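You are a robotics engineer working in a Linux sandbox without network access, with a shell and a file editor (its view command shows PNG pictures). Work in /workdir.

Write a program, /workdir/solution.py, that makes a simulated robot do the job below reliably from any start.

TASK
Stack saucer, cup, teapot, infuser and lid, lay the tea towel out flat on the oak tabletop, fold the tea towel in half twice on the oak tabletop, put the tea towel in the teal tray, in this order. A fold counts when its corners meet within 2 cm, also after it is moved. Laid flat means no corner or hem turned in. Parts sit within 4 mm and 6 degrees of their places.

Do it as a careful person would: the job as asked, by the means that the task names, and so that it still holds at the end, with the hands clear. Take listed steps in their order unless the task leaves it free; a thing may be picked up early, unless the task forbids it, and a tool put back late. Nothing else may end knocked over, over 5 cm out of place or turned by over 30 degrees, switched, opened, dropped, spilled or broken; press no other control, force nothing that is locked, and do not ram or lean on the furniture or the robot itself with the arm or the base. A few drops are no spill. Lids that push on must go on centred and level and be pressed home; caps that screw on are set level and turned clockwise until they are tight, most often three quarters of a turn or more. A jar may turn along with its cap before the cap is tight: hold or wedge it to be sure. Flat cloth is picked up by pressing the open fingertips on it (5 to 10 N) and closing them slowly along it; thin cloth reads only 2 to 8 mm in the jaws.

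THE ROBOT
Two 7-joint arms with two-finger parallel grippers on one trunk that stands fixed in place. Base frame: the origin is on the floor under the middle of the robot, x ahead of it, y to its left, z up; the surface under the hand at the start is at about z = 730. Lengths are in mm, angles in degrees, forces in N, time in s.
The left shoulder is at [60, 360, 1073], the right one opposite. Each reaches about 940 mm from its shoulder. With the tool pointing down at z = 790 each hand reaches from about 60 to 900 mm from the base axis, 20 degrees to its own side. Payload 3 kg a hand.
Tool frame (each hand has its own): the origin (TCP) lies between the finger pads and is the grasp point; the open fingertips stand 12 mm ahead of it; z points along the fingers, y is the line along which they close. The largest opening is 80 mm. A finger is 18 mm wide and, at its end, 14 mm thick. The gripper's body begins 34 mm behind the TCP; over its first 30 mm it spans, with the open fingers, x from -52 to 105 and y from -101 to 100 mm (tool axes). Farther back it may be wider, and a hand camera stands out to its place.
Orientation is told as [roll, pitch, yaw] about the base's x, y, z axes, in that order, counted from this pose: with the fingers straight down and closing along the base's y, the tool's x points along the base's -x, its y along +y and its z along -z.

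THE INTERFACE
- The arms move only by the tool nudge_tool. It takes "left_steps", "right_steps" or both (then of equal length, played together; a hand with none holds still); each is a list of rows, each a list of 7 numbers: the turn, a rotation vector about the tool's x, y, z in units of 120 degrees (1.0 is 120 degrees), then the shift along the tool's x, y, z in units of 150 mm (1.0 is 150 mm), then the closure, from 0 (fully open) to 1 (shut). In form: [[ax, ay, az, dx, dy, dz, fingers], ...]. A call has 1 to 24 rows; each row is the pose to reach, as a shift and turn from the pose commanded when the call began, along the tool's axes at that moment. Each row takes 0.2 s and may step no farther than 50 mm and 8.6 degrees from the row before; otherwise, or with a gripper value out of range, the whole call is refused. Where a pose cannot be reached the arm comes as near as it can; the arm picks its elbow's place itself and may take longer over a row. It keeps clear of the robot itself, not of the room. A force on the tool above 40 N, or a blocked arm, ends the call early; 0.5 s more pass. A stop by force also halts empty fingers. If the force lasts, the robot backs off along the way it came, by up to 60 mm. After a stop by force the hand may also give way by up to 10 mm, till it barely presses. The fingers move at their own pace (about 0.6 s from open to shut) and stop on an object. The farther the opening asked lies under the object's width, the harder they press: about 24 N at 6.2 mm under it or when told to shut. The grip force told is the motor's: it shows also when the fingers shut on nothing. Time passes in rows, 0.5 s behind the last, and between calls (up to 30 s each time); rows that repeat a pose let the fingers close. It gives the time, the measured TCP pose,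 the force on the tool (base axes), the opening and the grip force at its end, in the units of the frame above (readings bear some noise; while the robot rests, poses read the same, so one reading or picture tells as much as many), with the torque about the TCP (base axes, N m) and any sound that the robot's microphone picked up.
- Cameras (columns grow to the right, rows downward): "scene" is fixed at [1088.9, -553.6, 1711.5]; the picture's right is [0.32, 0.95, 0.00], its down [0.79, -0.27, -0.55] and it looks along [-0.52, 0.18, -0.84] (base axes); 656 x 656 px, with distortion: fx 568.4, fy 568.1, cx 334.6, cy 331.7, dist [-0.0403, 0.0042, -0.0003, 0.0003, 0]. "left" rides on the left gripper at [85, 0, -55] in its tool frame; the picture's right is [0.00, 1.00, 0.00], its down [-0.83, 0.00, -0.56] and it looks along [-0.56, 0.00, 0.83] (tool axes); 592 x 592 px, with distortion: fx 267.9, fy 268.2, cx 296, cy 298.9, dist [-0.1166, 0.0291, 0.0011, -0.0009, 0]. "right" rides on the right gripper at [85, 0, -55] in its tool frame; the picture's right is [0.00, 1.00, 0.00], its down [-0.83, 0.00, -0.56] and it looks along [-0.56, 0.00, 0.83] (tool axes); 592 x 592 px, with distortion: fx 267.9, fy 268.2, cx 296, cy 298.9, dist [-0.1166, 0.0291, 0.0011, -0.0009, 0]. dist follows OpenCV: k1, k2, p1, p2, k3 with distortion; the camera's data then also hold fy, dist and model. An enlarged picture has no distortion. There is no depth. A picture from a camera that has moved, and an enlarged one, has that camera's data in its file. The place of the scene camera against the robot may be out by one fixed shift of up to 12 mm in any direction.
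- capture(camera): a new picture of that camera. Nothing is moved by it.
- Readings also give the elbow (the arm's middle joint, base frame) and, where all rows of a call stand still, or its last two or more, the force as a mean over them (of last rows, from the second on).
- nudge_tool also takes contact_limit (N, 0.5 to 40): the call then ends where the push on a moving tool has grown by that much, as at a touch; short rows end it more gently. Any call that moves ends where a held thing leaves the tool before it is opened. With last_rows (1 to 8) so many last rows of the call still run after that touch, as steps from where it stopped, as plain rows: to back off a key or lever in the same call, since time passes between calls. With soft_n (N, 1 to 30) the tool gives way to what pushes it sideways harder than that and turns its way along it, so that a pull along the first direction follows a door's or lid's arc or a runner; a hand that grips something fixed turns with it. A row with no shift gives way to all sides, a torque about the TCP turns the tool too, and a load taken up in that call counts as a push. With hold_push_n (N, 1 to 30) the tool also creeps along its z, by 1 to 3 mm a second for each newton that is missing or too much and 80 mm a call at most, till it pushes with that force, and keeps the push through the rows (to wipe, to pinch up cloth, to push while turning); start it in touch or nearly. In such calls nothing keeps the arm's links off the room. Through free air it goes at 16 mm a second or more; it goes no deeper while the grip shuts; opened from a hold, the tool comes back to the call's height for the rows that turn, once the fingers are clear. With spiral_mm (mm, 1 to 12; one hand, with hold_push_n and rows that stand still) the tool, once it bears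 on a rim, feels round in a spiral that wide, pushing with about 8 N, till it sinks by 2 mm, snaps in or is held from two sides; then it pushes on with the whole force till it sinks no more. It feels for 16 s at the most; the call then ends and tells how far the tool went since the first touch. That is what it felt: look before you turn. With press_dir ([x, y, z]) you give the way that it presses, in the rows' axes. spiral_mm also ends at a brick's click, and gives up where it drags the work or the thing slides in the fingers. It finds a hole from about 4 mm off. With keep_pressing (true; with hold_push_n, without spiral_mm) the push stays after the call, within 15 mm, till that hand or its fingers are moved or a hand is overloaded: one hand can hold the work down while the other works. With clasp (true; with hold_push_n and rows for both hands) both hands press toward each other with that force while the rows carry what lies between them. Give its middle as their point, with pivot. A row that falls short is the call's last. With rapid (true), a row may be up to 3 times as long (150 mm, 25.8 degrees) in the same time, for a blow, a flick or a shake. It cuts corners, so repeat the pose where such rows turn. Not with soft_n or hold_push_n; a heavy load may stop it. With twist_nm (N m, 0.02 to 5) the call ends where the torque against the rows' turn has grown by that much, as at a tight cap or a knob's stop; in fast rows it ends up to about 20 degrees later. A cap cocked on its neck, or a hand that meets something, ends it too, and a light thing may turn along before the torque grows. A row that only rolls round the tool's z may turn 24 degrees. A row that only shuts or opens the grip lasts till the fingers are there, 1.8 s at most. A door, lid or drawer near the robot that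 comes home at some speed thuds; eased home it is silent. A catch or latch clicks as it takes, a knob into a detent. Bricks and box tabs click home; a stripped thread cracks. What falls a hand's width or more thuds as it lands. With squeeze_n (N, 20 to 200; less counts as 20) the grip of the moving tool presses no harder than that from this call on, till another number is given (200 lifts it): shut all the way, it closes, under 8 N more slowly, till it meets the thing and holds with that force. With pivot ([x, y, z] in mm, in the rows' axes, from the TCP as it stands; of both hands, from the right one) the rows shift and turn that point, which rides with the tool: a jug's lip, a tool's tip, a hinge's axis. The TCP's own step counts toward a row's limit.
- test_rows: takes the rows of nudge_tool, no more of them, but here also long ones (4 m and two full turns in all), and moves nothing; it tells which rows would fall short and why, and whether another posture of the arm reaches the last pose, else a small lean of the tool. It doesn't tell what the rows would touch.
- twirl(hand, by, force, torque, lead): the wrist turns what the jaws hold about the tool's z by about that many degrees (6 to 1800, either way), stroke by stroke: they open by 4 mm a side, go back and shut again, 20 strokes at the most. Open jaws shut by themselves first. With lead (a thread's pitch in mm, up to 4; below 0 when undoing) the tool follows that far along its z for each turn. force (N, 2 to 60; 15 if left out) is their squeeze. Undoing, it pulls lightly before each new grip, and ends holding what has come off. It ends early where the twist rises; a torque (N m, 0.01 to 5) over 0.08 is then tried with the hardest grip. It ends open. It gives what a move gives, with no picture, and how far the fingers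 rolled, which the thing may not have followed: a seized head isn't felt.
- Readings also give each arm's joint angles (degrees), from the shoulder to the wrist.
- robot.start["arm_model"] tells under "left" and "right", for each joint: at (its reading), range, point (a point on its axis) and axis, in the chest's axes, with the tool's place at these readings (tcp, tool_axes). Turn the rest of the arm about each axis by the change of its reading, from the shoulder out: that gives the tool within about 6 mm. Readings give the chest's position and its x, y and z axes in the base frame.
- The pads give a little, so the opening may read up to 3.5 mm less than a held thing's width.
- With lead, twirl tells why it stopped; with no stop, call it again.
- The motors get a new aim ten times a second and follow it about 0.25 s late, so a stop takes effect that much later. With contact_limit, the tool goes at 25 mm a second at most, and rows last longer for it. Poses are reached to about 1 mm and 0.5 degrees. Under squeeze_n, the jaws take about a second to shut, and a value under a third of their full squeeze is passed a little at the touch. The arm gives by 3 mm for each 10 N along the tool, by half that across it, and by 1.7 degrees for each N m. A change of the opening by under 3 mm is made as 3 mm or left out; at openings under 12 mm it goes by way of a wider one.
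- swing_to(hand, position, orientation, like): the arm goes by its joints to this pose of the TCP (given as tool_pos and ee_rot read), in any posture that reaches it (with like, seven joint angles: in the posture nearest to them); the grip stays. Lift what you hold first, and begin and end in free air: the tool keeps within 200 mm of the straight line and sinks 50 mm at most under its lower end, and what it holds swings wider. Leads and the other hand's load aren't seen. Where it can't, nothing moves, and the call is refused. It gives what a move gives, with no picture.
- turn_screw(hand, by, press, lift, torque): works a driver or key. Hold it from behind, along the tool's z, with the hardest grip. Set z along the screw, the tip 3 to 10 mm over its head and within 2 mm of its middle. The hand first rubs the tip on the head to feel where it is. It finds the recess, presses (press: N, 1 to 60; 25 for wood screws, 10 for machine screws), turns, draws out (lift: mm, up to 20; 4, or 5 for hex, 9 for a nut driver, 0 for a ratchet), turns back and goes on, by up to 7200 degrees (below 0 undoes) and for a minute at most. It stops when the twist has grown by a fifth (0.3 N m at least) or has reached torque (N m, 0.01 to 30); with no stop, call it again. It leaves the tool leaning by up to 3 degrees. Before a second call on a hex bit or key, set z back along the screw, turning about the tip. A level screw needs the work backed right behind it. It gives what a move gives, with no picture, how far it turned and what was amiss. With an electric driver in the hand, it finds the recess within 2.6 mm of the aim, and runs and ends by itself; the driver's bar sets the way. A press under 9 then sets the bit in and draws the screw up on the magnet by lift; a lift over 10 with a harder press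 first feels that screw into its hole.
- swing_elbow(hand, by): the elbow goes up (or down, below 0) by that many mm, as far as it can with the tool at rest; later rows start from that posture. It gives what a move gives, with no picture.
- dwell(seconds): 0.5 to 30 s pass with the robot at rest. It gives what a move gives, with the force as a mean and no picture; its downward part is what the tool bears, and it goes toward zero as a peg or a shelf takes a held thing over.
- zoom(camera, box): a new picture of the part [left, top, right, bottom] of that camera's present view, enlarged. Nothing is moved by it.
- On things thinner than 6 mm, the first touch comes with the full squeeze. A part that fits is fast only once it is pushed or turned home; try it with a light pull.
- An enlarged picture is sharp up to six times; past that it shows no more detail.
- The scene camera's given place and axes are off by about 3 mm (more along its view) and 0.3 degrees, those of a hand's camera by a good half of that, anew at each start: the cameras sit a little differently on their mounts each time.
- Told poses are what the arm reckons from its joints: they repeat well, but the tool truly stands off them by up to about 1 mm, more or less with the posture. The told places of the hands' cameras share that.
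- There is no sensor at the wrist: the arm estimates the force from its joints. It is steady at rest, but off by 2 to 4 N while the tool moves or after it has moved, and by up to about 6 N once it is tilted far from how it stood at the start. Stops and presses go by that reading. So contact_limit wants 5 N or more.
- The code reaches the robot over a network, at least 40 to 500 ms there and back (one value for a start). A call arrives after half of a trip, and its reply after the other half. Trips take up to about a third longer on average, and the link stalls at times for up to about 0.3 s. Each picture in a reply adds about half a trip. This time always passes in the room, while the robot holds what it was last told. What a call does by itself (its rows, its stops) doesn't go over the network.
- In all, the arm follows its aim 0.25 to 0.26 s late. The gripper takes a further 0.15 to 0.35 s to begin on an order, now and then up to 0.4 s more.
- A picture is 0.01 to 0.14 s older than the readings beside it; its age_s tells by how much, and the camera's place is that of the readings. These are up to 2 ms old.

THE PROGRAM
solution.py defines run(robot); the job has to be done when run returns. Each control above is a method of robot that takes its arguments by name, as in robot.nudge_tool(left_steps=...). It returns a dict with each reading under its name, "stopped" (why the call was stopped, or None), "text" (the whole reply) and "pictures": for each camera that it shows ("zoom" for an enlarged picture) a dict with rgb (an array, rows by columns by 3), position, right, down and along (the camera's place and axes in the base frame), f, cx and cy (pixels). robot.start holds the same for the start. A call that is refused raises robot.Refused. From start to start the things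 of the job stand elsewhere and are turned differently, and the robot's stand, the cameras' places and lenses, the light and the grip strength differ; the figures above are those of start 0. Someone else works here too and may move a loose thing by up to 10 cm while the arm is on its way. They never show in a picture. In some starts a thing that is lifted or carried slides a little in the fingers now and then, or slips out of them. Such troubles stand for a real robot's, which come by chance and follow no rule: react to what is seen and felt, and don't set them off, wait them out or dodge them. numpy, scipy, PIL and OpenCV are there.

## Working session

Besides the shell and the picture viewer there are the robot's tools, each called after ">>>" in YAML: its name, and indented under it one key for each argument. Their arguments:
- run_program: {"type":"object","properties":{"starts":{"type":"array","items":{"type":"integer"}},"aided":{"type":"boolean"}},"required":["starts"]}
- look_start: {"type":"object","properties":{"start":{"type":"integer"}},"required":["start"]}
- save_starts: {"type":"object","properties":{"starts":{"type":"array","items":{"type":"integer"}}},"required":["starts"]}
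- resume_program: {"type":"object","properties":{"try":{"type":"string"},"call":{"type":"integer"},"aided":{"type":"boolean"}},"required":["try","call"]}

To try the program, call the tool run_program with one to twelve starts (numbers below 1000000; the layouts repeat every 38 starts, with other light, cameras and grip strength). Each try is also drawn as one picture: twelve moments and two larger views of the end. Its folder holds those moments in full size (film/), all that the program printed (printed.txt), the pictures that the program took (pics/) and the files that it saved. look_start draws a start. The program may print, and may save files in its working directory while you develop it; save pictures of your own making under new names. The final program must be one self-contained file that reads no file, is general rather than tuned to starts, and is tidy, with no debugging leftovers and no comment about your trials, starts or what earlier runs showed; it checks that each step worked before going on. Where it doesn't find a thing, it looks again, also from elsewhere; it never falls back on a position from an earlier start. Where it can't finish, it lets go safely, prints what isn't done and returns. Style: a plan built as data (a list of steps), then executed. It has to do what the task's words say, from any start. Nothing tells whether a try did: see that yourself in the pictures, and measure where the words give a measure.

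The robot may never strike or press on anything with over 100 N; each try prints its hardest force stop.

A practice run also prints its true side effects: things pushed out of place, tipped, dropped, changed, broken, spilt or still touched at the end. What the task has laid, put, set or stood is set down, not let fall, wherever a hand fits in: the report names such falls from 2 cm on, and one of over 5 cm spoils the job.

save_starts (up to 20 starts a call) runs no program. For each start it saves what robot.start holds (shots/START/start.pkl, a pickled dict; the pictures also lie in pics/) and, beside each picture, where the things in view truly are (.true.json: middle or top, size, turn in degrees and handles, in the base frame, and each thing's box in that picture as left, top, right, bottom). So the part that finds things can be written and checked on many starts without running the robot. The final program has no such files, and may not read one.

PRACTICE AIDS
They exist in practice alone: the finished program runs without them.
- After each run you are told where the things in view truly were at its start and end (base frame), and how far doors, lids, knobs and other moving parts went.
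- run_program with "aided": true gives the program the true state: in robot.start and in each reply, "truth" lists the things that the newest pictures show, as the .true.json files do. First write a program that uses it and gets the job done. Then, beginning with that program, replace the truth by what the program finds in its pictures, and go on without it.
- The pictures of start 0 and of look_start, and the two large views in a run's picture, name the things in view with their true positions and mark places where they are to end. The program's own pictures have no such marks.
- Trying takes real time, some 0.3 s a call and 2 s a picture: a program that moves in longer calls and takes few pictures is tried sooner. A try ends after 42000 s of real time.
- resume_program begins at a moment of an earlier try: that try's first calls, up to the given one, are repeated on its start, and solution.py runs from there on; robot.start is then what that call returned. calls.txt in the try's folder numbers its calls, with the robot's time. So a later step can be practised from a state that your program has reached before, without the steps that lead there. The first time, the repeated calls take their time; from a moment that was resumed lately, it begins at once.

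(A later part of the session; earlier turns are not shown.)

```bash
cd /workdir; sed -n 331,630p dev/towel.py; sed -n 338,362p dev/core.py; cat dev/poses.py
```

```text
        leant = leant_for_reach(keeper, p, yaw_of(axes), unit(at_height(place - p, 0.0)) * aside)
        if job.clearance(p, leant, 0.0, job.posts()) > 20.0 and job.rig.can([{keeper: (p, leant)}]):
            job.rig.move(keeper, (p, leant))
            return


def make_room(job, keeper, corner, edge):
    """Moves the keeper so that the other hand can pinch the corner an edge away, drawing that along if need be.

    Gives the corner's new place.
    """
    job.park(other(keeper))
    p, axes = job.rig.aim[keeper]
    places = Frame(p, 0.0).grid(180.0, 180.0, 20.0, 62.0)
    away = at_height(places - corner, 0.0)
    drawn = np.maximum(norm(away) - edge + 32.0, 0.0)
    corners = corner + unit(away) * drawn[..., None]
    stage = {keeper: (places, yaw_of(axes) + wrap(heading(away) - heading(p - corner)))}
    costs = edge_cost(job, keeper, *stage[keeper], corners, 20.0) + norm(places - p) / 8.0 + drawn / 5.0
    costs += lacking(norm(away), edge - 55.0) + lacking(norm(places - p), 70.0, 5.0)
    index = choose(job, "make room at the towel's corner", costs, lambda index: legs_through(job, [candidate(index, costs.shape, stage)]))
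    convey(job, [candidate(index, costs.shape, stage)], step=25.0)
    return corners[index]


def free_corners(job, held, places):
    """The corners that lie free near places, given by the lengths of their edges to a held one: (cost, edge, tip)."""
    tips, found = Outline([job.look(np.mean(list(places.values()), 0), 370.0)], job.table).tips(), []
    note('tips', [job.table.local(x) for x in places.values()], [(job.table.local(tip.point)[:2].astype(int), int(tip.angle), int(min(tip.free, 999))) for tip in tips], 'towel')
    for (edge, place), tip in product(places.items(), tips):
        off = norm(tip.point - place)
        if edge - 130.0 < norm(tip.point - held) < edge + 5.0 and off < 110.0 and abs(tip.angle - 95.0) < 28.0 and tip.free > 57.0:
            found.append((off / 5.0 + abs(tip.angle - 95.0) + lacking(tip.free, 85.0, 2.5) + (edge - TOWEL[1]) / 2.5, edge, tip))
    return sorted(found, key=lambda option: option[0])


def take_next_corner(job, keeper, places):
    """Lets the other hand go and pinches with it a corner next to the keeper's. Gives the length of that edge."""
    hand, grip, cramped = other(keeper), NIP, False
    for _ in range(4):
        lean_away(job, keeper, places[min(places)])
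        release(job, [hand] if job.rig.gap[hand] < OPEN else [])
        held = at_height(job.rig.aim[keeper][0], TABLE_Z)
        corners, options = free_corners(job, held, places), []
        if not corners:
            raise Failed("the towel's next corner did not show")
        for doubt, edge, tip in corners:
            ways = across_line(tip.pinches, tip.point - held) * bool(clear_of_trays(job, tip.point) > 0.0)
            for cost, poses in press_poses(job, hand, ways, grip.gap):
                cost += lifting_cost(job, stage_of({keeper: job.rig.aim[keeper], **poses})) / 2
                options += [(cost + doubt, poses)] * bool(cramped or cost < 110.0)
        try:
            poses = reachable(job, options, grip.gap)
        except Failed:
            _, edge, tip = corners[0]
            places, cramped = {edge: make_room(job, keeper, tip.point, edge)}, True
            continue
        _, edge, tip = min(corners, key=lambda corner: norm(corner[2].point - poses[hand][0]))
        if pinch(job, poses, grip):
            return edge
        places, grip = {edge: tip.point}, WIDE_NIP
    raise Failed("the towel's next corner was not gripped")


def lane(job):
    """The line between the trays, as a place along the table's v, that the towel is best laid along and folded on."""
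    vs = np.arange(-120.0, 120.0, 4.0)
    lines = job.table.at(np.linspace(-270.0, 120.0, 14), vs[:, None])
    room = clear_of_trays(job, lines).min(1)
    costs = lacking(room, TOWEL[1] / 2 + 45.0, 20.0) + lacking(room, TOWEL[1] / 2 + 10.0, 1.0)
    costs += creasing_cost(job, job.table.at(FLAT_AT, vs), np.full_like(vs, job.table.angle + 90.0), TOWEL[1]) / 4.0
    return vs[np.argmin(costs)]


def spread(job, keeper=None):
    """Draws the towel by the two held corners onto the table, and lets them drop just past its near edge.

    If it does not come out in its full width, a corner that was taken in the air may be twisted: it is turned.
    """
    middle = lane(job)
    lays = lays_over(job, np.arange(-342.0, -279.0, 12.0), middle + np.arange(-48.0, 25.0, 12.0), -90.0, 1.0)
    u, v, _ = job.table.local(lays.at(0.0, 0.0)).T
    costs = np.abs(u + 318.0) / 2.0 + np.abs(v - middle) / 2.0
    costs += lacking(clear_of_trays(job, job.table.at(-100.0, v)), TOWEL[1] / 2 + 10.0, 3.0)
    for twist in (0.0, -150.0, 300.0) if keeper else (0.0,):
        lay = best_lay(job, "spread the towel", lays, costs, 235.0, SPREAD, {keeper: twist * job.winding})
        span = hang_taut(job, lay, SPREAD, SHORT_SPAN + 10.0)
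        if span > SHORT_SPAN:
            raise Failed("the hands did not have a short edge of the towel")
        note('edge', 'held', keeper, twist * job.winding, [int(wrap(g)) for g in lay.grips])
        convey(job, lay.stages(span - 6.0, SPREAD), step=30.0)
        job.towel = lay.at(0.0, 200.0)
        width = scene_width(job, Frame(lay.at(0.0, 275.0), job.table.angle))
        note('share', width, 'towel')
        if width > TOWEL[1] - 35.0:
            break
        convey(job, lay.stages(span - 6.0, SPREAD[2::-1]))
        if width < 60.0:
            break
    if width <= TOWEL[1] - 35.0:
        raise Failed("the towel did not open on the table")
    job.winding = 0.0
    apart = lay.stages(span + 60.0, ((-8.0, 48.0),))
    clear = all(job.clearance(*pose, 50.0, job.posts()) > 15.0 for pose in poses_of(apart[0]).values())
    release(job, HANDS, 50.0, apart * clear)


def slide(job, ways, shift, turned=0.0):
    """Presses on the cloth in one of some ways (a cost, the middle, the yaw) and slides it, turning as well."""
    posts, options = job.posts(), []
    for hand in HANDS:
        for cost, poses in press_poses(job, hand, ways, OPEN):
            p, axes = poses[hand]
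            final = turn(UP, turned) @ axes
            if abs(wrist_roll(hand, p + shift, yaw_of(final)) - wrist_roll(hand, p, yaw_of(axes)) - turned) < 120.0:
                options.append((cost + pressing_cost(job, hand, p + shift, final, OPEN, posts), poses))
    poses = reachable(job, options, OPEN)
    (hand, (_, axes)), = poses.items()
    press(job, poses, OPEN, 6.5)
    job.rig.move(hand, (job.rig.aim[hand][0] + shift, turn(UP, turned) @ axes), (), step=13.0, swing=7.0,
                 hold_push_n=6.5, press_dir=[float(x) for x in -axes[2]])
    release(job, [hand], OPEN)


def draw_onto_table(job):
    """Draws the towel by its far end until the near end has come up over the table's edge."""
    outline = see_towel(job)
    note('laid', outline, 'towel')
    u, v, _ = job.table.local(outline.rim).T
    if u.max() < -170.0:
        raise Failed("too little of the towel lay on the table")
    middles = [np.mean([v[band].min(), v[band].max()]) if band.any() else 0.0
               for band in (np.abs(u - u.max() + 60.0) < 30.0, np.abs(u + 240.0) < 20.0)]
    end = np.median(u[(u > u.max() - 90.0) & (np.abs(v - middles[0]) < 60.0) | (u == u.max())])
    skew = np.clip(np.degrees(np.arctan2(middles[0] - middles[1], max(end + 180.0, 150.0))), -10.0, 10.0)
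    point = job.table.at(end - 20.0, middles[0])
    goal = job.table.at(FLAT_AT + TOWEL[0] / 2 - 20.0, np.clip(lane(job), middles[0] - 25.0, middles[0] + 25.0))
    note('draw', skew, job.table.local(point), job.table.local(goal))
    slide(job, [(0.0, point, job.table.angle + skew)], goal - point, -skew)
    job.towel = goal - job.table.u * 180.0


def set_down_cloth(job):
    """Opens the hands, after laying whatever cloth they hold on the free part of the table."""
    holders = sorted((hand for hand in HANDS if job.holds(hand)), key=lambda hand: spare_reach(hand, job.table.at(-100.0, 0.0, 50.0)))
    release(job, [hand for hand in HANDS if hand not in holders[-1:] and job.rig.gap[hand] < OPEN], OPEN)
    for hand in holders[-1:]:
        with suppress(Stuck):
            job.park(other(hand))
        ends = job.table.grid(200.0, 120.0, 20.0)[:, :, None]
        yaws = yaw_of(job.rig.aim[hand][1]) + np.array([0.0, -60.0, 60.0])
        stages = [{hand: (ends + job.table.u * u + UP * h, yaws)} for u, h in ((160.0, 470.0), (150.0, 330.0), (0.0, 35.0))]
        costs = sum(stage_cost(job, stage) for stage in stages) + norm(ends - job.table.at(-150.0, -20.0)) / 5.0
        costs += lacking(clear_of_china(job, ends), 130.0) + lacking(-job.table.outside(TABLE_HALF, ends), 80.0)
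        lift = raised(job, [hand], 300.0)

        def legs_of(index):
            return legs_through(job, [lift] + [candidate(index, costs.shape, stage) for stage in stages])

        with suppress(Failed):
            job.rig.play(legs_of(choose(job, "set the towel down", costs, legs_of)), step=35.0, persist=4)
        job.towel = at_height(job.rig.aim[hand][0], TABLE_Z) + job.table.u * 80.0
        release(job, [hand], OPEN)


def short_edges(outline):
    """Pairs of square corners, with costs, that lie a short edge apart on a towel that is mostly open."""
    pairs = []
    for a, b in combinations(outline.tips(), 2):
        flaws = abs(norm(a.point - b.point) - TOWEL[1]), abs(a.angle - 90.0), abs(b.angle - 90.0)
        depth = abs(np.cross(unit(a.point - b.point), outline.middle - a.point)[2])
        if outline.area > 0.65 * TOWEL.prod() and flaws[0] < 40.0 and max(flaws[1:]) < 22.0 and depth > 145.0:
            pairs.append((sum(flaws) / 2.0, a, b))
    return pairs


def leave_diagonal(job, keeper, lays, costs):
    """From both hands on a diagonal, gets to a short edge, by way of a long one if the other corner lies covered.

    Gives the hand that still has a corner which was taken in the air, if any.
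    """
    lay = lay_trailing(job, BY_DIAGONAL, keeper, lays, costs)
    job.winding = winding(keeper, lay.side)
    places = {edge: next_corner(lay, BY_DIAGONAL, hand) for edge, hand in zip(TOWEL, (other(keeper), keeper))}
    if take_next_corner(job, keeper, places) == TOWEL[1]:
        return keeper
    second, lays, costs = plan_trailing(job, BY_LONG_EDGE, {other(keeper)})
    lay = lay_trailing(job, BY_LONG_EDGE, second, lays, costs)
    take_next_corner(job, second, {TOWEL[1]: next_corner(lay, BY_LONG_EDGE, second)})
    return keeper if second == keeper else None


def take_short_edge(job):
    """From the towel in one hand or both, gets to both holding the ends of a short edge. Gives what leave_diagonal gives."""
    holder = max((hand for hand in HANDS if job.holds(hand)), key=lambda hand: hand in job.cornered)
    for count in range(4):
        taker = other(holder)
        if job.holds(taker):
            hand_over(job, holder)
        else:
            release(job, [taker] if job.rig.gap[taker] < OPEN else [], OPEN)
            job.park(taker)
        if job.rig.twisted(taker):
            job.park(taker)
        length, holder = take_lowest_corner(job, holder, (-70.0, 0.0, 70.0)[job.rounds % 3]), taker
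        if length > 410.0 - 10.0 * count:
            keeper, lays, costs = plan_trailing(job, BY_DIAGONAL, job.cornered)
            if keeper in job.cornered or count:
                return leave_diagonal(job, keeper, lays, costs)
    raise Failed("the towel did not hang open")


def far_edge(job, outline):
    """The same for the far end of a towel that is nearly flat. Spread by that end, it is turned over."""
    frame, size = outline.box(job.table.angle)
    tips = []
    for side in (-1.0, 1.0):
        point = outline.rim[np.argmin(norm(outline.rim - frame.at(size[0] / 2, side * size[1] / 2)))]
        middle = point - frame.u * 30.0 - frame.v * side * 14.0
        tips.append(Tip(point, 90.0, [(abs(skew) / 3.0, middle, frame.angle + 90.0 + skew) for skew in np.arange(-40.0, 41.0, 20.0)]))
    nearly_flat = outline.area > 0.8 * TOWEL.prod() and size[0] > size[1] and norm(tips[0].point - tips[1].point) > 215.0
    return [(0.0, *tips)] * bool(nearly_flat)


def take_far_edge(job):
    """Pinches the far corners of a towel that is nearly flat, after sliding it nearer if they are out of reach."""
    pairs, (frame, _) = far_edge(job, job.outline), job.outline.box(job.table.angle)
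    u, v, _ = job.table.local(frame.centre)
    if not pairs or u < FLAT_AT - 40.0:
        return take_two(job, pairs)
    if take_two(job, pairs, 90.0):
        return True
    job.towel = job.table.at(FLAT_AT - 65.0, np.clip(0.0, v - 25.0, v + 25.0))
    slide(job, [(x / 5.0, frame.at(x - 100.0, 0.0), frame.angle) for x in (0.0, 50.0, 100.0)], job.towel - frame.centre)
    job.outline = see_towel(job)
    return take_two(job, far_edge(job, job.outline))


def open_out(job):
    """One round of getting a short edge into the hands and spreading the towel by it."""
    job.rounds, keeper = job.rounds + 1, None
    if len(job.free_hands()) < 2:
        keeper = take_short_edge(job)
    elif not (job.respread < 2 and take_far_edge(job) or job.respread == 0 and take_two(job, short_edges(job.outline))):
        job.respread = 0
        take_anywhere(job, job.outline)
        keeper = take_short_edge(job)
    spread(job, keeper)
    draw_onto_table(job)


def stroke_out(job, corner, inward, depth):
    """Strokes a corner that is turned up so far outward with shut fingers, and presses it down."""
    start, stroke = corner + inward * (2.0 * depth + 35.0), -inward * (depth + 35.0)
    posts, ways = job.posts(), [(0.0, start, heading(inward) + yaw) for yaw in (0.0, 90.0)]
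    poses = reachable(job, [(cost + pressing_cost(job, hand, poses[hand][0] + stroke, poses[hand][1], 0.0, posts), poses)
                            for hand in HANDS for cost, poses in press_poses(job, hand, ways, 0.0)], 0.0)
    (hand, (p, _)), = poses.items()
    touch_down(job, poses, 0.0)
    job.rig.move(hand, (p + UP * 3.5,), (p + UP * 3.5 + stroke,), step=10.0)
    bear(job, poses, 9.0)
    release(job, [hand], 0.0)


def lies_flat(job, strokes=1):
    """Looks from right above and tells whether the towel lies flat on the tabletop, after stroking out small flaws at corners."""
    job.outline = see_towel(job, closely=True)
    frame, size = job.outline.box(job.table.angle)
    (corners, deepest), blunt = job.outline.dents(frame, size), job.outline.bluntness(frame, size)
    note('flat', job.table.local(frame.centre), frame.angle - job.table.angle, size, corners, deepest, blunt, 'towel')
    on_top = job.table.outside(TABLE_HALF, job.outline.rim).max() < 6.0 and clear_of_trays(job, job.outline.rim).min() > -6.0
    if not on_top or np.any(size < TOWEL - 6.0) or corners.max() > 40.0:
        return False
    flaws = np.flatnonzero((blunt > 12.0) | (corners > 18.0))
    if not (strokes and len(flaws)):
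        return not len(flaws) and deepest < 13.0
    for i in flaws:
        signs = np.array(list(product((-1.0, 1.0), repeat=2))[i])
        with suppress(Stuck):
            stroke_out(job, frame.at(*signs * size / 2), unit(frame.centre - frame.at(*signs)), corners[i] + 3.0); miss(job, 'stroked')
    return lies_flat(job, strokes - 1)


def lay_flat(job):
    """Opens the towel out once, from however it lies or hangs, and checks it."""
    stuck = sum(isinstance(failure, Stuck) for failure in job.failures[-2:]) == 2
    if stuck or len(job.failures) > 3 or job.crease is not None:
        job.crease = None
        set_down_cloth(job)
    if len(job.free_hands()) == 2:
        job.failures.clear()
        release(job, [hand for hand in HANDS if job.rig.gap[hand] < OPEN], OPEN)
        job.outline = job.outline or see_towel(job)
    open_out(job)
    if not lies_flat(job):
        raise Failed("a corner or hem of the towel is turned in")
                   for hand, (p, axes, _) in row.items())

    def play(self, legs, step=48.0, swing=8.4, persist=0, slack=15.0, **options):
        """Runs the legs and tells whether the hands got to their end.

        A call ends early where soft cloth shifts in the fingers as if it were lost, or where a row falls a little
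        short; persist goes on so many times.
        """
        rows = self.samples(legs, step, swing)
        while rows:
            part, rows = rows[:21], rows[21:]
            reply = self.call("nudge_tool", **{hand + "_steps": self.steps(hand, part) for hand in part[0]}, **options)
            lost = re.search(r"row (\d+).*left the tool", reply["stopped"] or "")
            short = re.search(r"as far as the arm can: row (\d+)", reply["text"])
            exact = self.near(part[-1], 15.0) and not (reply["stopped"] or short or "hold_push_n" in options)
            for hand, (p, axes, gap) in part[-1].items():
                self.aim[hand], self.gap[hand] = (p, axes) if exact else self.pose(hand), gap
            if reply["stopped"] or not self.near(part[-1], slack):
                done = min(int((lost or short or (0, 1))[1]), len(part))
                if not (persist and (lost or short and not reply["stopped"] and self.near(part[done - 1], 30.0))):
                    return False
                rows, persist = self.samples(part[done - bool(lost):] + rows, step, swing), persist - 1
        return True

    def shortfall(self, legs):
POSES = {0: ([561.0, -400.0], 0.0, [493.0, -701.0], -2.0), 1: ([711.0, -50.0], 0.0, [643.0, -353.0], -1.0), 2: ([644.0, 78.0], 45.0, [783.0, -198.0], 47.0), 3: ([611.0, -50.0], 0.0, [537.0, -345.0], -3.0), 4: ([611.0, -400.0], 0.0, [490.0, -695.0], -5.0), 5: ([611.0, -400.0], 0.0, [543.0, -700.0], 1.0), 6: ([611.0, -50.0], 0.0, [524.0, -345.0], 5.0), 7: ([661.0, 0.0], 0.0, [622.0, -304.0], -3.0), 8: ([561.0, -400.0], 0.0, [475.0, -712.0], 0.0), 9: ([680.0, 43.0], 45.0, [825.0, -234.0], 46.0), 10: ([644.0, 149.0], 45.0, [824.0, -87.0], 46.0), 11: ([711.0, -50.0], 0.0, [607.0, -350.0], 1.0), 12: ([680.0, 114.0], 45.0, [817.0, -166.0],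 43.0), 13: ([680.0, 43.0], 45.0, [823.0, -226.0], 47.0), 14: ([680.0, 43.0], 45.0, [812.0, -248.0], 42.0), 15: ([611.0, -50.0], 0.0, [533.0, -353.0], -3.0), 16: ([611.0, -50.0], 0.0, [519.0, -351.0], 0.0), 17: ([661.0, 0.0], 0.0, [623.0, -301.0], -2.0), 18: ([680.0, 43.0], 45.0, [851.0, -217.0], 45.0), 19: ([611.0, -50.0], 0.0, [524.0, -347.0], -5.0), 20: ([680.0, 114.0], 45.0, [836.0, -144.0], 42.0), 21: ([611.0, -50.0], 0.0, [521.0, -358.0], -2.0), 22: ([680.0, 43.0], 45.0, [845.0, -197.0], 46.0), 23: ([680.0, 43.0], 45.0, [839.0, -238.0], 45.0), 24: ([680.0, 43.0], 45.0, [853.0, -209.0], 47.0), 25: ([611.0, -50.0], 0.0, [498.0, -354.0], -1.0), 26: ([511.0, -50.0], 0.0, [436.0, -351.0], 0.0), 27: ([511.0, -50.0], 0.0, [438.0, -351.0], 1.0), 28: ([661.0, 0.0], 0.0, [580.0, -306.0], -3.0), 29: ([644.0, 78.0], 45.0, [803.0, -178.0], 40.0), 30: ([680.0, 43.0], 45.0, [847.0, -207.0], 40.0), 31: ([680.0, 43.0], 45.0, [829.0, -221.0], 45.0), 32: ([511.0, -350.0], 0.0, [416.0, -652.0], 4.0), 33: ([661.0, 0.0], 0.0, [557.0, -295.0], -6.0), 34: ([644.0, 78.0], 45.0, [787.0, -205.0], 49.0), 35: ([611.0, -50.0], 0.0, [560.0, -340.0], -3.0), 36: ([680.0, 43.0], 45.0, [845.0, -198.0], 46.0), 37: ([680.0, 43.0], 45.0, [828.0, -227.0], 40.0)}

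def setup(job):
    c, a, b, ba = POSES[START % 38]; job.table = tb = Frame((*c, 0), a)
    job.tray = Frame((*b, 0), ba) if b else Frame(tb.at(-80, -300), a)
    job.tea_tray = Frame(tb.at(-71, 278), tb.angle); z = 4.
    for p in PARTS: job.placings[p] = Placing(tb.at(-176, 230, z), UP, tb.angle); z += p.seat
    job.placings[SAUCER] = Placing(tb.at(-176, 230, 4.), UP); job.towel = tb.at(-80, -20)
def true_outline(job):
    C = np.array(truth(job.rig, 'tea towel')['own_corners'], float); o = Outline.__new__(Outline)
    if np.cross(C[1] - C[0], C[2] - C[1])[2] < 0: C = C[::-1]
    o.rim = np.vstack([np.linspace(C[i], C[(i + 1) % 4], int(norm(C[i] - C[(i + 1) % 4]) / 2), endpoint=False) for i in range(4)]); o.middle = C.mean(0)
    return o
def miss(job, what, angle=None):
    C = np.array(truth(job.rig, 'tea towel')['own_corners'], float)
    if START >= 0 and 'scene' in job.rig.robot.start['pictures'] and 'Mock' not in str(type(job.rig.robot)):
        x, y = np.clip(View(job.rig.robot.start['pictures']['scene']).project(np.array(truth(job.rig, 'tea towel')['centre'], float)), 85, 570)
        job.rig.call('zoom', camera='scene', box=[int(x - 80), int(y - 80), int(x + 80), int(y + 80)])
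    if angle is None: angle = job.table.angle if job.crease is None else job.crease
    L = Frame(C.mean(0), angle).local(C); f = lambda v: str(np.round(v).astype(int).tolist()).replace(' ', '')
    D = [norm(C[i] - C[j]) for i, j in ((0, 3), (1, 2), (0, 1), (3, 2), (0, 2), (1, 3))]
    log('   > MISS', what, f(L), 'f1', f(D[:2]), 'max', int(max(D)), 'top', int(truth(job.rig, 'tea towel').get('top_z', 0) - 730), 'w', [job.rig.width(h) for h in HANDS if job.holds(h)], 't', job.rig.reading['time_s'])
```

```bash
cd /workdir; sed -n '/^class Fold/,/^def off_free/p;/^def plan_fold/,/^def fold(/p;/^def fold_across/,/^def tray_frame/p' dev/b113/fold.py; cat dev/mock.py
```

```text
class Fold:
    """How a fold is made: the grips to try and how far in from each end, the way down, and the size that it gives.

    The half that comes to lie below takes the longer way round the bend at the table. Tools that are tilted toward
    the trailing cloth add a bend the other way, which evens that out.
    """
    grips: tuple
    insets: tuple
    path: tuple
    size: np.ndarray
    tilt: float


FIRST_FOLD = Fold((ONE_LAYER, ONE_LAYER), (INSET, INSET), fold_path(194.0, 55.0), TOWEL / (2, 1) + 4.0, 35.0)
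SECOND_FOLD = Fold((PRESSED, TWO_LAYERS, PRESSED), (INSET + 5.0, INSET - 4.0), fold_path(120.0, 85.0), PACKET[::-1] + 4.0, 35.0)


def off_free_table(job, points, margin):
def plan_fold(job, way, outlook, tilt):
    """Chooses how the hands, as they stand, lay the fold down; outlook gives the costs of what follows."""
    aim, path = job.rig.aim, way.path
    line = aim["right"][0] - aim["left"][0]
    span = norm(line)
    grid = np.meshgrid(np.arange(-260.0, 201.0, 20.0), np.arange(-160.0, 141.0, 20.0), HEADINGS, (1.0, -1.0))
    u, v, angle, side = (x.ravel() for x in grid)
    grips = [yaw_of(aim[hand][1]) - heading(line) for hand in HANDS]
    lays = Lays(*job.table.at(u, v).T[:2], job.table.angle + angle, side, *grips)
    turned = np.abs(wrap(lays.angle - heading(line)))
    costs = turned / 6.0 + norm(lays.at(0.0, path[0][0]) - at_height(aim["left"][0] + line / 2, TABLE_Z)) / 25.0
    costs += piece_cost(job, lays.at(0.0, (path[1][0] - 10.0) / 2), lays.angle, (span + 2 * INSET, path[1][0] + 10.0))
    best = np.flatnonzero((costs < 100.0) & (turned < 125.0))
    lays = lays[best]
    stages = lays.stages(span, path)
    costs = costs[best] + sum(stage_cost(job, stages[i], upright, tilt * lays.side)
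                              for i, upright in ((0, 50.0), (2, 400.0), (3, 100.0), (4, 150.0), (5, 10.0))) / 2
    for hand in HANDS:
        roll = wrist_roll(hand, *stages[0][hand]) - wrist_roll(hand, aim[hand][0], yaw_of(aim[hand][1]))
        costs += IMPOSSIBLE * (np.abs(roll) > 170.0)
    costs += outlook(lays.at(0.0, way.size[0] / 2 - 20.0), lays.onward())
    lift = raised(job, HANDS, path[0][1] + 5.0)
    return lays[choose(job, "lay the fold down", costs,
                       lambda index: legs_through(job, [lift] + lays[index].stages(span, path), tilt * lays[index].side))]


def lay_fold(job, poses, lay, tilt, way):
    """Lifts the line that was pinched at these poses, till both halves hang together, and lays them down."""
    lift = {hand: (at_height(p, TABLE_Z + way.path[0][1] + 5.0), yaw) for hand, (p, yaw) in stage_of(poses).items()}
    *stages, tipping = lay.stages(norm(lift["left"][0] - lift["right"][0]), way.path)
    convey(job, [lift] + stages, 28.0, tilt * lay.side); miss(job, 'down', lay.onward())
    release(job, HANDS, 24.0, [tipping])


def plan_tilted_fold(job, way, outlook):
    """The lay and the tilt for a fold, with less of a tilt where the arms leave no room for it."""
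    for tilt in (way.tilt, 24.0, 10.0):
        with suppress(Stuck):
            return plan_fold(job, way, outlook, tilt), tilt
    raise Stuck("no way was found to lay the fold down")


def fold(job, way, outlook):
def fold_across(job):
    """Folds the flat towel so that its short edges meet, at best with its far end on top, since that may curl up."""
    def outlook(middles, creases):
        return np.minimum(creasing_cost(job, middles, creases, PACKET[0]), 80.0) + 10.0 * bearing(creases) @ job.table.u + 10.0

    job.crease = job.table.angle + 90.0
    bring_within_reach(job, 160.0)
    fold(job, FIRST_FOLD, outlook)


def tray_frame(job):
# smoke test of solution.py on a kinematics-free mock robot: python dev/mock.py START [-v]
import sys, pickle, json, inspect as insp, numpy as np, cv2, time
from scipy.spatial.transform import Rotation
G={'__name__':'sol'}; exec(compile(open('/workdir/solution.py').read(),'solution.py','exec'),G)
globals().update({k:G[k] for k in ('Frame','TOOL_DOWN','CAMERA_AT','CAMERA_AXES','UP','Placing','PARTS','bearing','norm','unit','at_height')})
N=int(sys.argv[1]); S=pickle.load(open('/workdir/shots/%d/start.pkl'%N,'rb')); T={}
for c in ('scene','left','right'):
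    d=json.load(open('/workdir/shots/%d/pics/000_%s.true.json'%(N,c)))
    for t in (d if isinstance(d,list) else d['things']): T[t['name']]=t
t=T['oak tabletop']; TB=Frame(np.array(t.get('top',t.get('centre')),float),t['yaw']+90)
def rect(u,v,a,b): return TB.at(u+np.array([-a,a,a,-a])/2,v+np.array([-b,-b,b,b])/2)
class Mock:
    class Refused(Exception): pass
    def __init__(s):
        s.start=dict(S,truth=list(T.values())); s.r={k:v for k,v in S.items() if k not in('pictures','truth')}; s.t=0; s.state='heap'; s.rounds=0; s.calls=0
        s.pose={h:(np.array(S[h+'_tool_pos'],float),Rotation.from_euler('xyz',S[h+'_ee_rot'],degrees=True).as_matrix()@TOOL_DOWN) for h in('left','right')}
    def reply(s,stopped=None,**k):
        for h,(p,a) in s.pose.items(): s.r[h+'_tool_pos']=p.round(2).tolist(); s.r[h+'_ee_rot']=Rotation.from_matrix(a@TOOL_DOWN).as_euler('xyz',degrees=True).round(2).tolist()
        s.r['time_s']=round(s.t,1); s.calls+=1; return dict(s.r,stopped=stopped,text='',**k)
    def frames(s): return {f.function:f.frame.f_locals for f in insp.stack(0)}
    def nudge_tool(s,**k):
        F=s.frames(); stopped=None
        for h in('left','right'):
            rows=k.get(h+'_steps')
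            if not rows: continue
            R=np.array(rows); assert 1<=len(R)<=24 and R.shape[1]==7 and np.isfinite(R).all()
            assert norm(np.diff(np.vstack([np.zeros(3),R[:,3:6]*150]),axis=0)).max()<=(150.01 if k.get('rapid') else 50.01)
            q=Rotation.from_rotvec(np.vstack([np.zeros(3),R[:,:3]*120]),degrees=True); d=(q[:-1].inv()*q[1:]).as_rotvec(degrees=True)
            assert np.all((norm(d)<(25.8 if k.get('rapid') else 8.61))|((norm(d[:,:2])<1e-3)&(norm(d)<24))),d
            p,a=s.pose[h]; r=R[-1].copy()
            if 'stretch' in F: stopped='touch'; r[3:6]*=max(0,1-(30 if F['stretch']['longest']>400 else 60)/2/norm(r[3:6]*150))
            if 'lower' in F and 'contact_limit' in k: stopped='touch'; r[3:6]*=1-F['lower']['beyond']/norm(r[3:6]*150)
            p,a=p+a@r[3:6]*150,a@q[-1].as_matrix()
            if 'hold_push_n' in k: p=at_height(p,744.)
            s.pose[h]=(p,a); w=80*(1-r[6]); part=next((f['part'] for f in F.values() if isinstance(f.get('part'),G['Part'])),None)
            s.r[h+'_width']=w if w>1 else part.jaws[1] if part and part.jaws else 2.0
            if 1<w<2.5 or (w<1 and 'fold_again' in F): s.r[h+'_width']=4.3
            s.r[h+'_elbow']=G['posed_balls'](h,p,a)[8].tolist(); s.r[h+'_finger_force']=20. if w<4.5 else 0.
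            if 'lay_fold' in F: s.lay=(F['lay_fold'].get('lay'),0)
        s.t+=0.2*len(R)+0.8
        if 'release' in F and F['release']['hands']: s.dropped=s.pose[F['release']['hands'][0]][0]
        if 'spread' in F and 'stretch' in F: s.rounds+=1
        for name in('spread','draw_onto_table','fold_across','fold_again','put_away'):
            if name in F and 'release' in F and 'move_towel' not in F: s.state=name
        return s.reply(stopped)
    def test_rows(s,**k):
        assert all(len(v)<=24 for v in k.values()); return {'text':''}
    def swing_to(s,**k): return s.reply()
    def swing_elbow(s,**k): return s.reply()
    def dwell(s,**k): return s.reply()
    def towel(s):
        F=s.frames()
        if 'take_next_corner' in F:
            f=F['take_next_corner']; tip=at_height(f['places'][max(f['places'])],730); p=at_height(f['held'],730); w=np.cross(UP,unit(p-tip))*np.sign(np.cross(p-tip,TB.u)[2])*150
            return np.array([tip,p,tip+w])
        J=G['JOB'][0]
        if 'spread' in F: return rect(-120,G['lane'](J),330,270)
        if 'gathered_width' in F: return F['gathered_width']['frame'].at(np.array([-99,99,99,-99]),np.array([-120,-120,120,120]))
        def fr(a,b): return Frame(J.towel,J.crease).at(np.array([-a,a,a,-a])/2,np.array([-b,-b,b,b])/2)
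        if s.state=='draw_onto_table' and s.rounds==1: return np.array([TB.at(-276,-160),TB.at(60,-160),TB.at(116,-100),TB.at(116,110),TB.at(-276,110)])
        if s.state=='fold_across' or (s.state=='fold_again' and 'bring_within_reach' in F): return fr(199,275)
        if s.state=='fold_again': return fr(140,198)
        if s.state=='put_away': return G['tray_frame'](J).at(np.array([-99,99,99,-99]),np.array([-70,-70,70,70]))
        if s.state=='heap': return TB.at([-70,-105,-20,80,-10],[30,-75,-40,100,70])
        return rect(-120,G['lane'](J),340,270) if s.state=='spread' else rect(-80,G['lane'](J),397,273)
    def capture(s,camera,name=None):
        pic=dict(S['pictures'][camera])
        if camera!='scene':
            p,a=s.pose[camera]; ax=CAMERA_AXES@a.T; pic.update(position=p+a@CAMERA_AT,right=ax[0],down=ax[1],along=ax[2])
        n=pic['rgb'].shape[0]; px=np.stack(np.meshgrid(np.arange(n),np.arange(n)),-1).reshape(-1,1,2).astype(np.float32)
        xy=cv2.undistortPoints(px,np.array([[pic['f'],0,pic['cx']],[0,pic['fy'],pic['cy']],[0,0,1]]),np.array(pic['dist'],float))[:,0]
        ray=np.c_[xy,np.ones(len(xy))]@np.array([pic['right'],pic['down'],pic['along']]); o=np.array(pic['position'])
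        rgb=np.full((n*n,3),90,np.uint8)
        for poly,h,col in((rect(0,0,572,840),0,(185,144,98)),(rect(-71,278,350,240),14,(150,95,62)),(rect(-80,-300,250,182),35,(50,125,125)),(s.towel(),2,(190,200,70))):
            P=o+ray*((730+h-o[2])/np.minimum(ray[:,2:],-1e-3)); m=np.zeros((1500,1500),np.uint8)
            cv2.fillPoly(m,[((poly[:,:2]+[200,900])*16).astype(np.int32)],1,shift=4); ij=np.clip(np.round(P[:,:2]+[200,900]),0,1499).astype(int)
            rgb[m[ij[:,1],ij[:,0]]>0]=col
        F=s.frames()
        if 'take_lowest_corner' in F:
            top=s.pose[F['take_lowest_corner']['holder']][0]; L=400 if F['take_short_edge']['count']==0 else 450; tip=top+[40,-30,-L]
            V=G['View'](dict(pic,rgb=np.zeros((n,n,3),np.uint8))); m=np.full((n,n,3),90,np.uint8)
            for poly in ([tip,tip+[60,60,80],tip+[0,0,200],tip+[-60,-60,80]],): cv2.fillPoly(m,[V.project(np.array(poly)).astype(np.int32)],(190,200,70))
            rgb=m
        pic['rgb']=rgb.reshape(n,n,3); return s.reply(pictures={name or camera:pic})
    def zoom(s,camera,box): return s.capture(camera,'zoom')
AT=[(-176,230),(-41,230),(47,307),(-106,353),(-193,353)]
G['search_parts']=lambda views,parts,table,taken=():{p:Placing(TB.at(*AT[PARTS.index(p)],4.),UP) for p in parts}
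G['handle_heading']=lambda v,p,pl: pl.handle or TB.angle+90
G['fit_part']=lambda v,p,g,search=6.:(Placing(g.foot.copy(),g.axis,g.handle),0.7)
G['mark_match']=lambda *a,**k:0.9
G['study']=lambda job:None; G['START']=N; G['LOOP']=False; G['LIMIT']=900
if 'log' in G:
    cv2.imwrite=lambda *a:None; G['os'].makedirs=lambda *a,**k:None; G['open']=lambda *a:open('/dev/null','wb')
    G['log']=lambda *a: print(*[(str(x)[-700:] if 'Traceback' in str(x) else str(x))[:1500 if 'Traceback' in str(x) else 200] for x in a]) if '-v' in sys.argv or any(k in ' '.join(map(str,a)) for k in('FAILED','Traceback')) else None
m=Mock(); t=time.time(); G['run'](m); print(N,'state',m.state,'sim s',round(m.t),'calls',m.calls,'cpu %.0f'%(time.time()-t))
```

```bash
cd /workdir; cat /tmp/f2kinds.py /tmp/seq.py; python /tmp/seq.py 072 113 2>&1 | cut -c1-330 | head -40
```

```text
import glob,re,sys,numpy as np,ast
for f in sorted(sum([glob.glob('/workdir/runs/%s_*/log.txt'%r) for r in sys.argv[1:]],[])):
    name=f.split('/')[3][:12].replace('_start','/'); step=None; fz=None; w=None; f1=None
    for l in open(f):
        m=re.search(r'> STEP (.*?) [\d.]+ \d+$',l)
        if m: step=m[1]
        m=re.search(r'> flat .*TRUE(\[\[.*?\]\]) ([\d.]+)',l)
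        if m: fz=[c[2] for c in ast.literal_eval(m[1])]
        m=re.search(r'MISS pinched.* w (\[.*?\])',l)
        if m: w=m[1]
        m=re.search(r'MISS fold (\S+) f1 (\S+) max (\d+)',l)
        if m and step=='fold the tea towel in half':
            C=np.array(ast.literal_eval(m[1])); f1=C; up=[0,1] if C[:2,2].sum()>C[2:,2].sum() else [3,2]
            s1='f1 d=%s %s z%s'%((C[0]-C[3])[:2],(C[1]-C[2])[:2],C[:,2])
        if m and step=='fold the tea towel in half again':
            C=np.array(ast.literal_eval(m[1])); 
            print(name,'flatz',str(fz).replace(' ',''),s1.replace('  ',' '),'| w',w,'sp',m[3],m[1])
import glob,re,sys
for f in sorted(sum([glob.glob('/workdir/runs/%s_*/log.txt'%r) for r in sys.argv[1:]],[])):
    s=f.split('/')[3][:12].replace('_start','/')+':'
    for l in open(f):
        m=re.search(r'> STEP (.*?) ([\d.]+) (\d+)$',l)
        if m:
            k={'lay the tea towel out flat':'L','fold the tea towel in half':'F1','fold the tea towel in half again':'F2','put the tea towel in the teal tray':'T'}.get(m[1])
            if k: s+=' | %s@%d'%(k,float(m[2]))
        m=re.search(r'> FAILED (.*) [\d.]+$',l)
        if m:
            w=m[1]
            for a in ('lay the tea towel out flat ','fold the tea towel in half again ','fold the tea towel in half ','put the tea towel in the teal tray '): w=w.replace(a,'')
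            s+=' x('+w.replace('the towel','tw').replace('the ','')[:24]+')'
        m=re.search(r'MISS (fold|tray).* f1 (\S+) max (\d+)',l)
        if m: s+=' '+(m[2] if int(m[3])>250 else 'sp'+m[3])
        if '> DONE' in l: s+=' DONE'
        if 'Traceback' in l: s+=' CRASH'
    print(s)
072/608: | L@198 x(a corner or hem of tw is) | L@355 x(tw was not gripped by bo) | L@397 | F1@592 [4,5] | F2@658 sp13 | T@731 sp12 sp12 DONE | L@790 | F1@984 [9,8] | F2@1039 sp15 | T@1174 sp13 sp13 DONE | L@1231 x(tw was not gripped) | L@1250 | F1@1439 [10,10] | F2@1504 x(tw slipped out of finger) | L@1622 x(tw's next corner did
072/609: | L@218 | F1@395 [5,8] | F2@442 sp13 | T@524 sp14 sp14 DONE | L@585 | F1@807 [7,5] | F2@861 sp12 | T@1073 sp15 sp15 x(tw's edges do not meet) | L@1157 | F1@1327 [4,7] | F2@1375 x(tw's middle line was not) | L@1587 x(tw slipped out of finger) | L@1775
072/610: x(put infuser in teapot in) | L@279 | F1@516 [29,7] | F2@572 x(tw's middle line was not) | L@750 | F1@955 [9,4] | F2@1010 x(tw's middle line was not) | L@1207 | F1@1398 [10,9] | F2@1452 sp22 | T@1512 sp22 sp23 sp24 x(hands do not get to tw) | L@1649 x(tw was not gripped) | L@1681
072/611: | L@239 | F1@454 [2,2] | F2@508 sp15 | T@574 sp14 sp14 DONE | L@643 | F1@901 [11,9] | F2@958 sp20 | T@1021 sp20 x(tw's edges do not meet) | L@1085 x(tw did not hang open) | L@1286 x(tw did not hang open) | L@1471 x(tw did not hang open) | L@1668
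072/612: x(stand teapot on cup teap) x(stand teapot on cup teap) x(put infuser in teapot in) | L@310 x(tw's next corner did not) | L@380 | F1@508 sp222 x(tw's edges do not meet) | L@570 x(a corner or hem of tw is) | L@700 x(a corner or hem of tw is) | L@784 x(a corner or hem of tw is) | L@924 x(tw was not gripped by bo) | L@963 
072/613: x(put lid on infuser lid d) | L@269 x(tw was not gripped) | L@289 x(no way was found to spre) | L@463 x(tw's next corner did not) | L@525 x(hanging corner was not g) | L@663 | F1@829 [4,6] | F2@891 x(hands do not get to tw) | L@916 | F1@1180 [9,19] | F2@1239 x(way of left hand was bar) | L@1329 x(tw was not gripped) | L
072/615: | L@205 | F1@369 [6,5] | F2@413 sp23 | T@464 sp15 sp15 DONE | L@529 x(tw was not gripped) | L@546 x(tw did not open on table) | L@777 x(tw's next corner did not) | L@821 | F1@962 [10,7] | F2@1009 sp114 x(tw's edges do not meet) | L@1171 x(lower end of hanging tow) | L@1225 x(tw's next corner did not) | L@1389
072/617: | L@218 x(a corner or hem of tw is) | L@422 | F1@521 [15,6] | F2@569 sp30 | T@627 sp29 sp30 x(hands do not get to tw) | L@729 x(hanging corner was not g) | L@826 | F1@951 [16,9] | F2@997 sp41 | T@1051 sp42 x(tw's edges do not meet) | L@1109 x(tw slipped out of finger) | L@1175 | F1@1416 [16,10] | F2@1465 sp43 | T@1521 s
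072/620: x(put lid on infuser lid w) | L@244 | F1@434 [7,6] | F2@476 x(tw's middle line was not) | L@628 | F1@797 [9,9] | F2@838 sp19 x(tw's edges do not meet) | L@886 x(tw's next corner did not) | L@1013 x(tw's next corner did not) | L@1063 x(hanging corner was not g) | L@1096 x(hanging corner was not g) | L@1133 x(tw did not o
072/623: x(put infuser in teapot in) | L@234 | F1@410 [6,5] | F2@470 x(tw's middle line was not) | L@639 x(way of right hand was ba) | L@643 x(tw was not gripped) | L@667 | F1@829 [8,2] | F2@883 x(tw's middle line was not) | L@1063 x(way of right hand was ba) | L@1067 x(hanging corner was not g) | L@1152 x(hanging corner was not
072/634: | L@230 | F1@466 [5,9] | F2@516 sp15 | T@575 sp36 x(tw does not lie inside t) | L@654 | F1@824 [28,12] | F2@880 sp54 x(tw's edges do not meet) | L@1006 | F1@1232 [39,25] x(tw's edges do not meet) | L@1285 x(tw did not open on table) | L@1465 x(a corner or hem of tw is) | L@1607 | F1@1691 [15,2] | F2@1748 sp18 | T@1867 s
072/640: | L@196 | F1@398 [8,7] | F2@466 sp18 | T@539 sp18 sp17 x(hands do not get to tw) | L@622 | F1@833 sp193 x(tw's edges do not meet) | L@891 | F1@1052 [9,10] | F2@1107 sp16 | T@1188 sp10 sp10 DONE | L@1249 | F1@1431 [9,5] | F2@1492 sp18 | T@1633 sp21 sp21 x(hands do not get to tw) | L@1716
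113/571: | L@204 | F1@374 [6,6] | F2@424 x(tw's middle line was not) | L@647 | F1@781 [6,5] | F2@831 sp12 | T@977 sp16 sp16 DONE | L@1049 x(lower end of hanging tow) | L@1172
113/578: x(stand teapot on cup teap) x(put infuser in teapot in) x(put lid on infuser lid s) | L@283 x(tw did not open on table) | L@433 | F1@556 [3,4] | F2@613 x(hands did not get throug) | L@663 | F1@881 x(hands do not get to tw) | L@881 x(tw did not open on table) | L@947 x(tw did not open on table) | L@1105 | F1@1227 [27,53]
113/579: x(put infuser in teapot in) | L@248 | F1@453 [5,3] | F2@507 sp11 | T@557 sp11 x(tw does not lie inside t) | L@603 x(hanging corner was not g) | L@727 x(lower end of hanging tow) | L@757 | F1@903 [7,12] | F2@958 sp46 | T@1072 sp46 sp44 x(packet was not gripped) | L@1143 | F1@1347 [7,13] x(tw's edges do not meet) | L@1400
113/602: | L@238 | F1@456 [5,7] | F2@523 sp25 | T@760 sp19 x(tw's edges do not meet) | L@853 | F1@1057 [32,10] | F2@1120 sp27 | T@1224 sp27 sp28 x(tw's edges do not meet) | L@1332 x(hanging corner was not g) | L@1399
113/610: x(put infuser in teapot in) | L@264 x(tw did not open on table) | L@452 | F1@588 [6,6] | F2@644 sp14 | T@754 sp47 sp62 x(tw does not lie inside t) | L@862 x(tw's next corner did not) | L@1017 | F1@1235 [3,10] | F2@1288 x(tw's middle line was not) | L@1444
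113/612: | L@196 x(a corner or hem of tw is) | L@408 x(tw was not gripped by bo) | L@451 x(a corner or hem of tw is) | L@694 x(a corner or hem of tw is) | L@920 x(tw was not gripped by bo) | L@959 x(a corner or hem of tw is) | L@1119 x(tw was not gripped) | L@1162 x(a corner or hem of tw is) | L@1384
113/613: | L@223 | F1@444 [7,3] | F2@501 sp17 | T@648 sp18 sp18 DONE | L@714 x(tw slipped out of finger) | L@783 | F1@918 [6,2] | F2@983 x(hands do not get to tw) | L@1008 x(a corner or hem of tw is) | L@1192 x(tw was not gripped by bo) | L@1238
113/615: | L@207 | F1@362 [5,3] | F2@409 x(tw's middle line was not) | L@598 x(tw was not gripped) | L@614 | F1@797 [4,6] | F2@850 sp19 | T@1028 sp45 sp45 DONE | L@1113 | F1@1345 [3,7] | F2@1392 sp30 | T@1543
113/617: | L@210 x(hand does not get to han) | L@285 | F1@405 [5,27] | F2@452 sp26 | T@506 sp51 sp51 x(tw's edges do not meet) | L@550 x(tw's next corner did not) | L@630 x(tw's next corner did not) | L@718 x(tw's next corner did not) | L@810 x(a corner or hem of tw is) | L@1019
113/620: | L@200 x(a corner or hem of tw is) | L@367 x(no way was found to spre) | L@394 x(tw's next corner did not) | L@557 x(tw did not open on table) | L@681 x(a corner or hem of tw is) | L@814 x(tw was not gripped by bo) | L@860 x(tw slipped out of finger) | L@960 x(tw's next corner did not) | L@1014 x(lower end of hanging t
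113/623: | L@187 x(a corner or hem of tw is) | L@372 | F1@438 [7,9] | F2@492 sp16 | T@609 sp15 sp15 DONE | L@672 | F1@832 [9,9] | F2@888 x(tw's middle line was not) | L@1051 x(a corner or hem of tw is) | L@1272
113/634: | L@226 x(tw's next corner did not) | L@406 | F1@553 [28,11] | F2@606 sp22 | T@685 sp22 sp26 x(tw does not lie inside t) | L@788 x(tw's next corner did not) | L@928 | F1@1133 [21,7] | F2@1190 sp141 x(tw's edges do not meet) | L@1262
```

```bash
cd /workdir; for r in 113_start579 113_start610 113_start634 072_start634; do echo $r; grep -E "> (boarding|tray|MISS (scoop|in|tray)|pinch 18|carried|lifted|FAILED put)" runs/$r/log.txt | grep -vE "tray seen" | awk '/boarding/{f=1} f' | head -8 | cut -c1-250; done; grep -h "> boarding" runs/072_*/log.txt runs/113_*/log.txt runs/069_*/log.txt| awk '{print $NF}' | sort -n | tr '\n' ' '
```

```text
113_start579
   > boarding 15.15 0.53 [-69.6, 270.2, 0.0] -17.25
   > pinch 18.00 ((5.30 11.60)) TRUE[[-251,45,1],[-247,50,5],[-246,55,2],[-245,53,1]] 0.25
   > MISS scoop [[6,-3,1],[1,0,5],[-5,0,2],[-3,2,1]] f1 [10,7] max 11 top 23 w [5.3] t 587.3
   > MISS in [[6,-3,1],[2,0,5],[-5,1,2],[-3,2,1]] f1 [10,7] max 11 top 17 w [4.6] t 594.2
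   > tray [-189.5, 168.9] [41.8, 353.2] [139.8, 198.2] [13.8, 1.4, 1.1, 2.6] 9.44 TRUE[[-251,45,1],[-248,49,5],[-245,55,2],[-245,53,1]] 0.26
   > MISS tray [[6,-3,1],[2,0,5],[-5,1,2],[-3,2,1]] f1 [10,7] max 11 top 17 w [] t 603.7
   > FAILED put the tea towel in the teal tray the towel does not lie inside the tray 603.70
   > pinch 18.00 ((2.70 2.70) (3.00 1.90)) TRUE[[-255,118,1],[-263,-158,2],[99,-176,1],[104,97,14]] 0.92
113_start610
   > boarding 34.85 0.53 [82.1, 218.3, 0.0] 91.51
   > pinch 18.00 ((2.10 19.30)) TRUE[[-228,-40,1],[-213,-12,1],[-212,1,1],[-213,3,6]] 0.27
   > MISS scoop [[28,-12,1],[0,4,1],[-13,5,1],[-15,4,6]] f1 [46,13] max 45 top 21 w [2.1] t 816.2
   > boarding 2.29 0.53 [-3.8, 230.8, 0.0] 4.05
   > pinch 18.00 ((6.60 6.40)) TRUE[[-226,-54,1],[-212,-21,1],[-210,-8,1],[-212,-7,6]] 0.27
   > MISS scoop [[31,-13,1],[-1,3,1],[-14,5,1],[-16,4,6]] f1 [50,13] max 49 top 28 w [6.6] t 845.4
   > MISS in [[40,-14,1],[-4,3,1],[-17,6,1],[-19,5,7]] f1 [62,14] max 62 top 19 w [4.9] t 852.0
   > tray [-106.7, 95.7] [108.6, 263.9] [148.9, 203.0] [11.4, 9.6, 7.9, 7.1] 10.46 TRUE[[-218,-95,1],[-202,-51,1],[-200,-38,1],[-201,-35,7]] 0.29
113_start634
   > boarding 36.40 5.36 [100.1, 236.6, 0.0] 91.01
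   > pinch 18.00 ((8.70 12.60)) TRUE[[-112,-12,1],[-98,-23,14],[-101,-6,20],[-99,-14,2]] 0.25
   > MISS scoop [[-2,-9,1],[9,4,14],[-8,2,20],[0,3,2]] f1 [13,18] max 22 top 27 w [8.7] t 741.9
   > boarding 5.71 5.36 [82.4, 225.5, 0.0] -0.49
   > pinch 18.00 ((7.00 6.80)) TRUE[[-111,-18,1],[-99,-30,14],[-100,-12,20],[-97,-20,2]] 0.26
   > MISS scoop [[-2,-9,1],[10,3,14],[-8,2,20],[0,5,2]] f1 [14,19] max 22 top 25 w [7.0] t 768.6
   > MISS in [[-3,-8,1],[13,-1,11],[-11,4,19],[1,5,2]] f1 [14,27] max 26 top 47 w [4.6] t 776.7
   > tray [-30.5, 81.3] [185.8, 234.2] [119.4, 193.5] [4.6, 1.3, 0.5, 1.9] 26.03 TRUE[[-108,-82,1],[-100,-98,11],[-96,-73,19],[-94,-85,2]] 0.24
072_start634
-76.16 -17.85 -17.25 -14.71 -13.69 -0.49 0.17 4.05 91.01 91.51 95.49 99.22 107.70 108.81 120.26 
```

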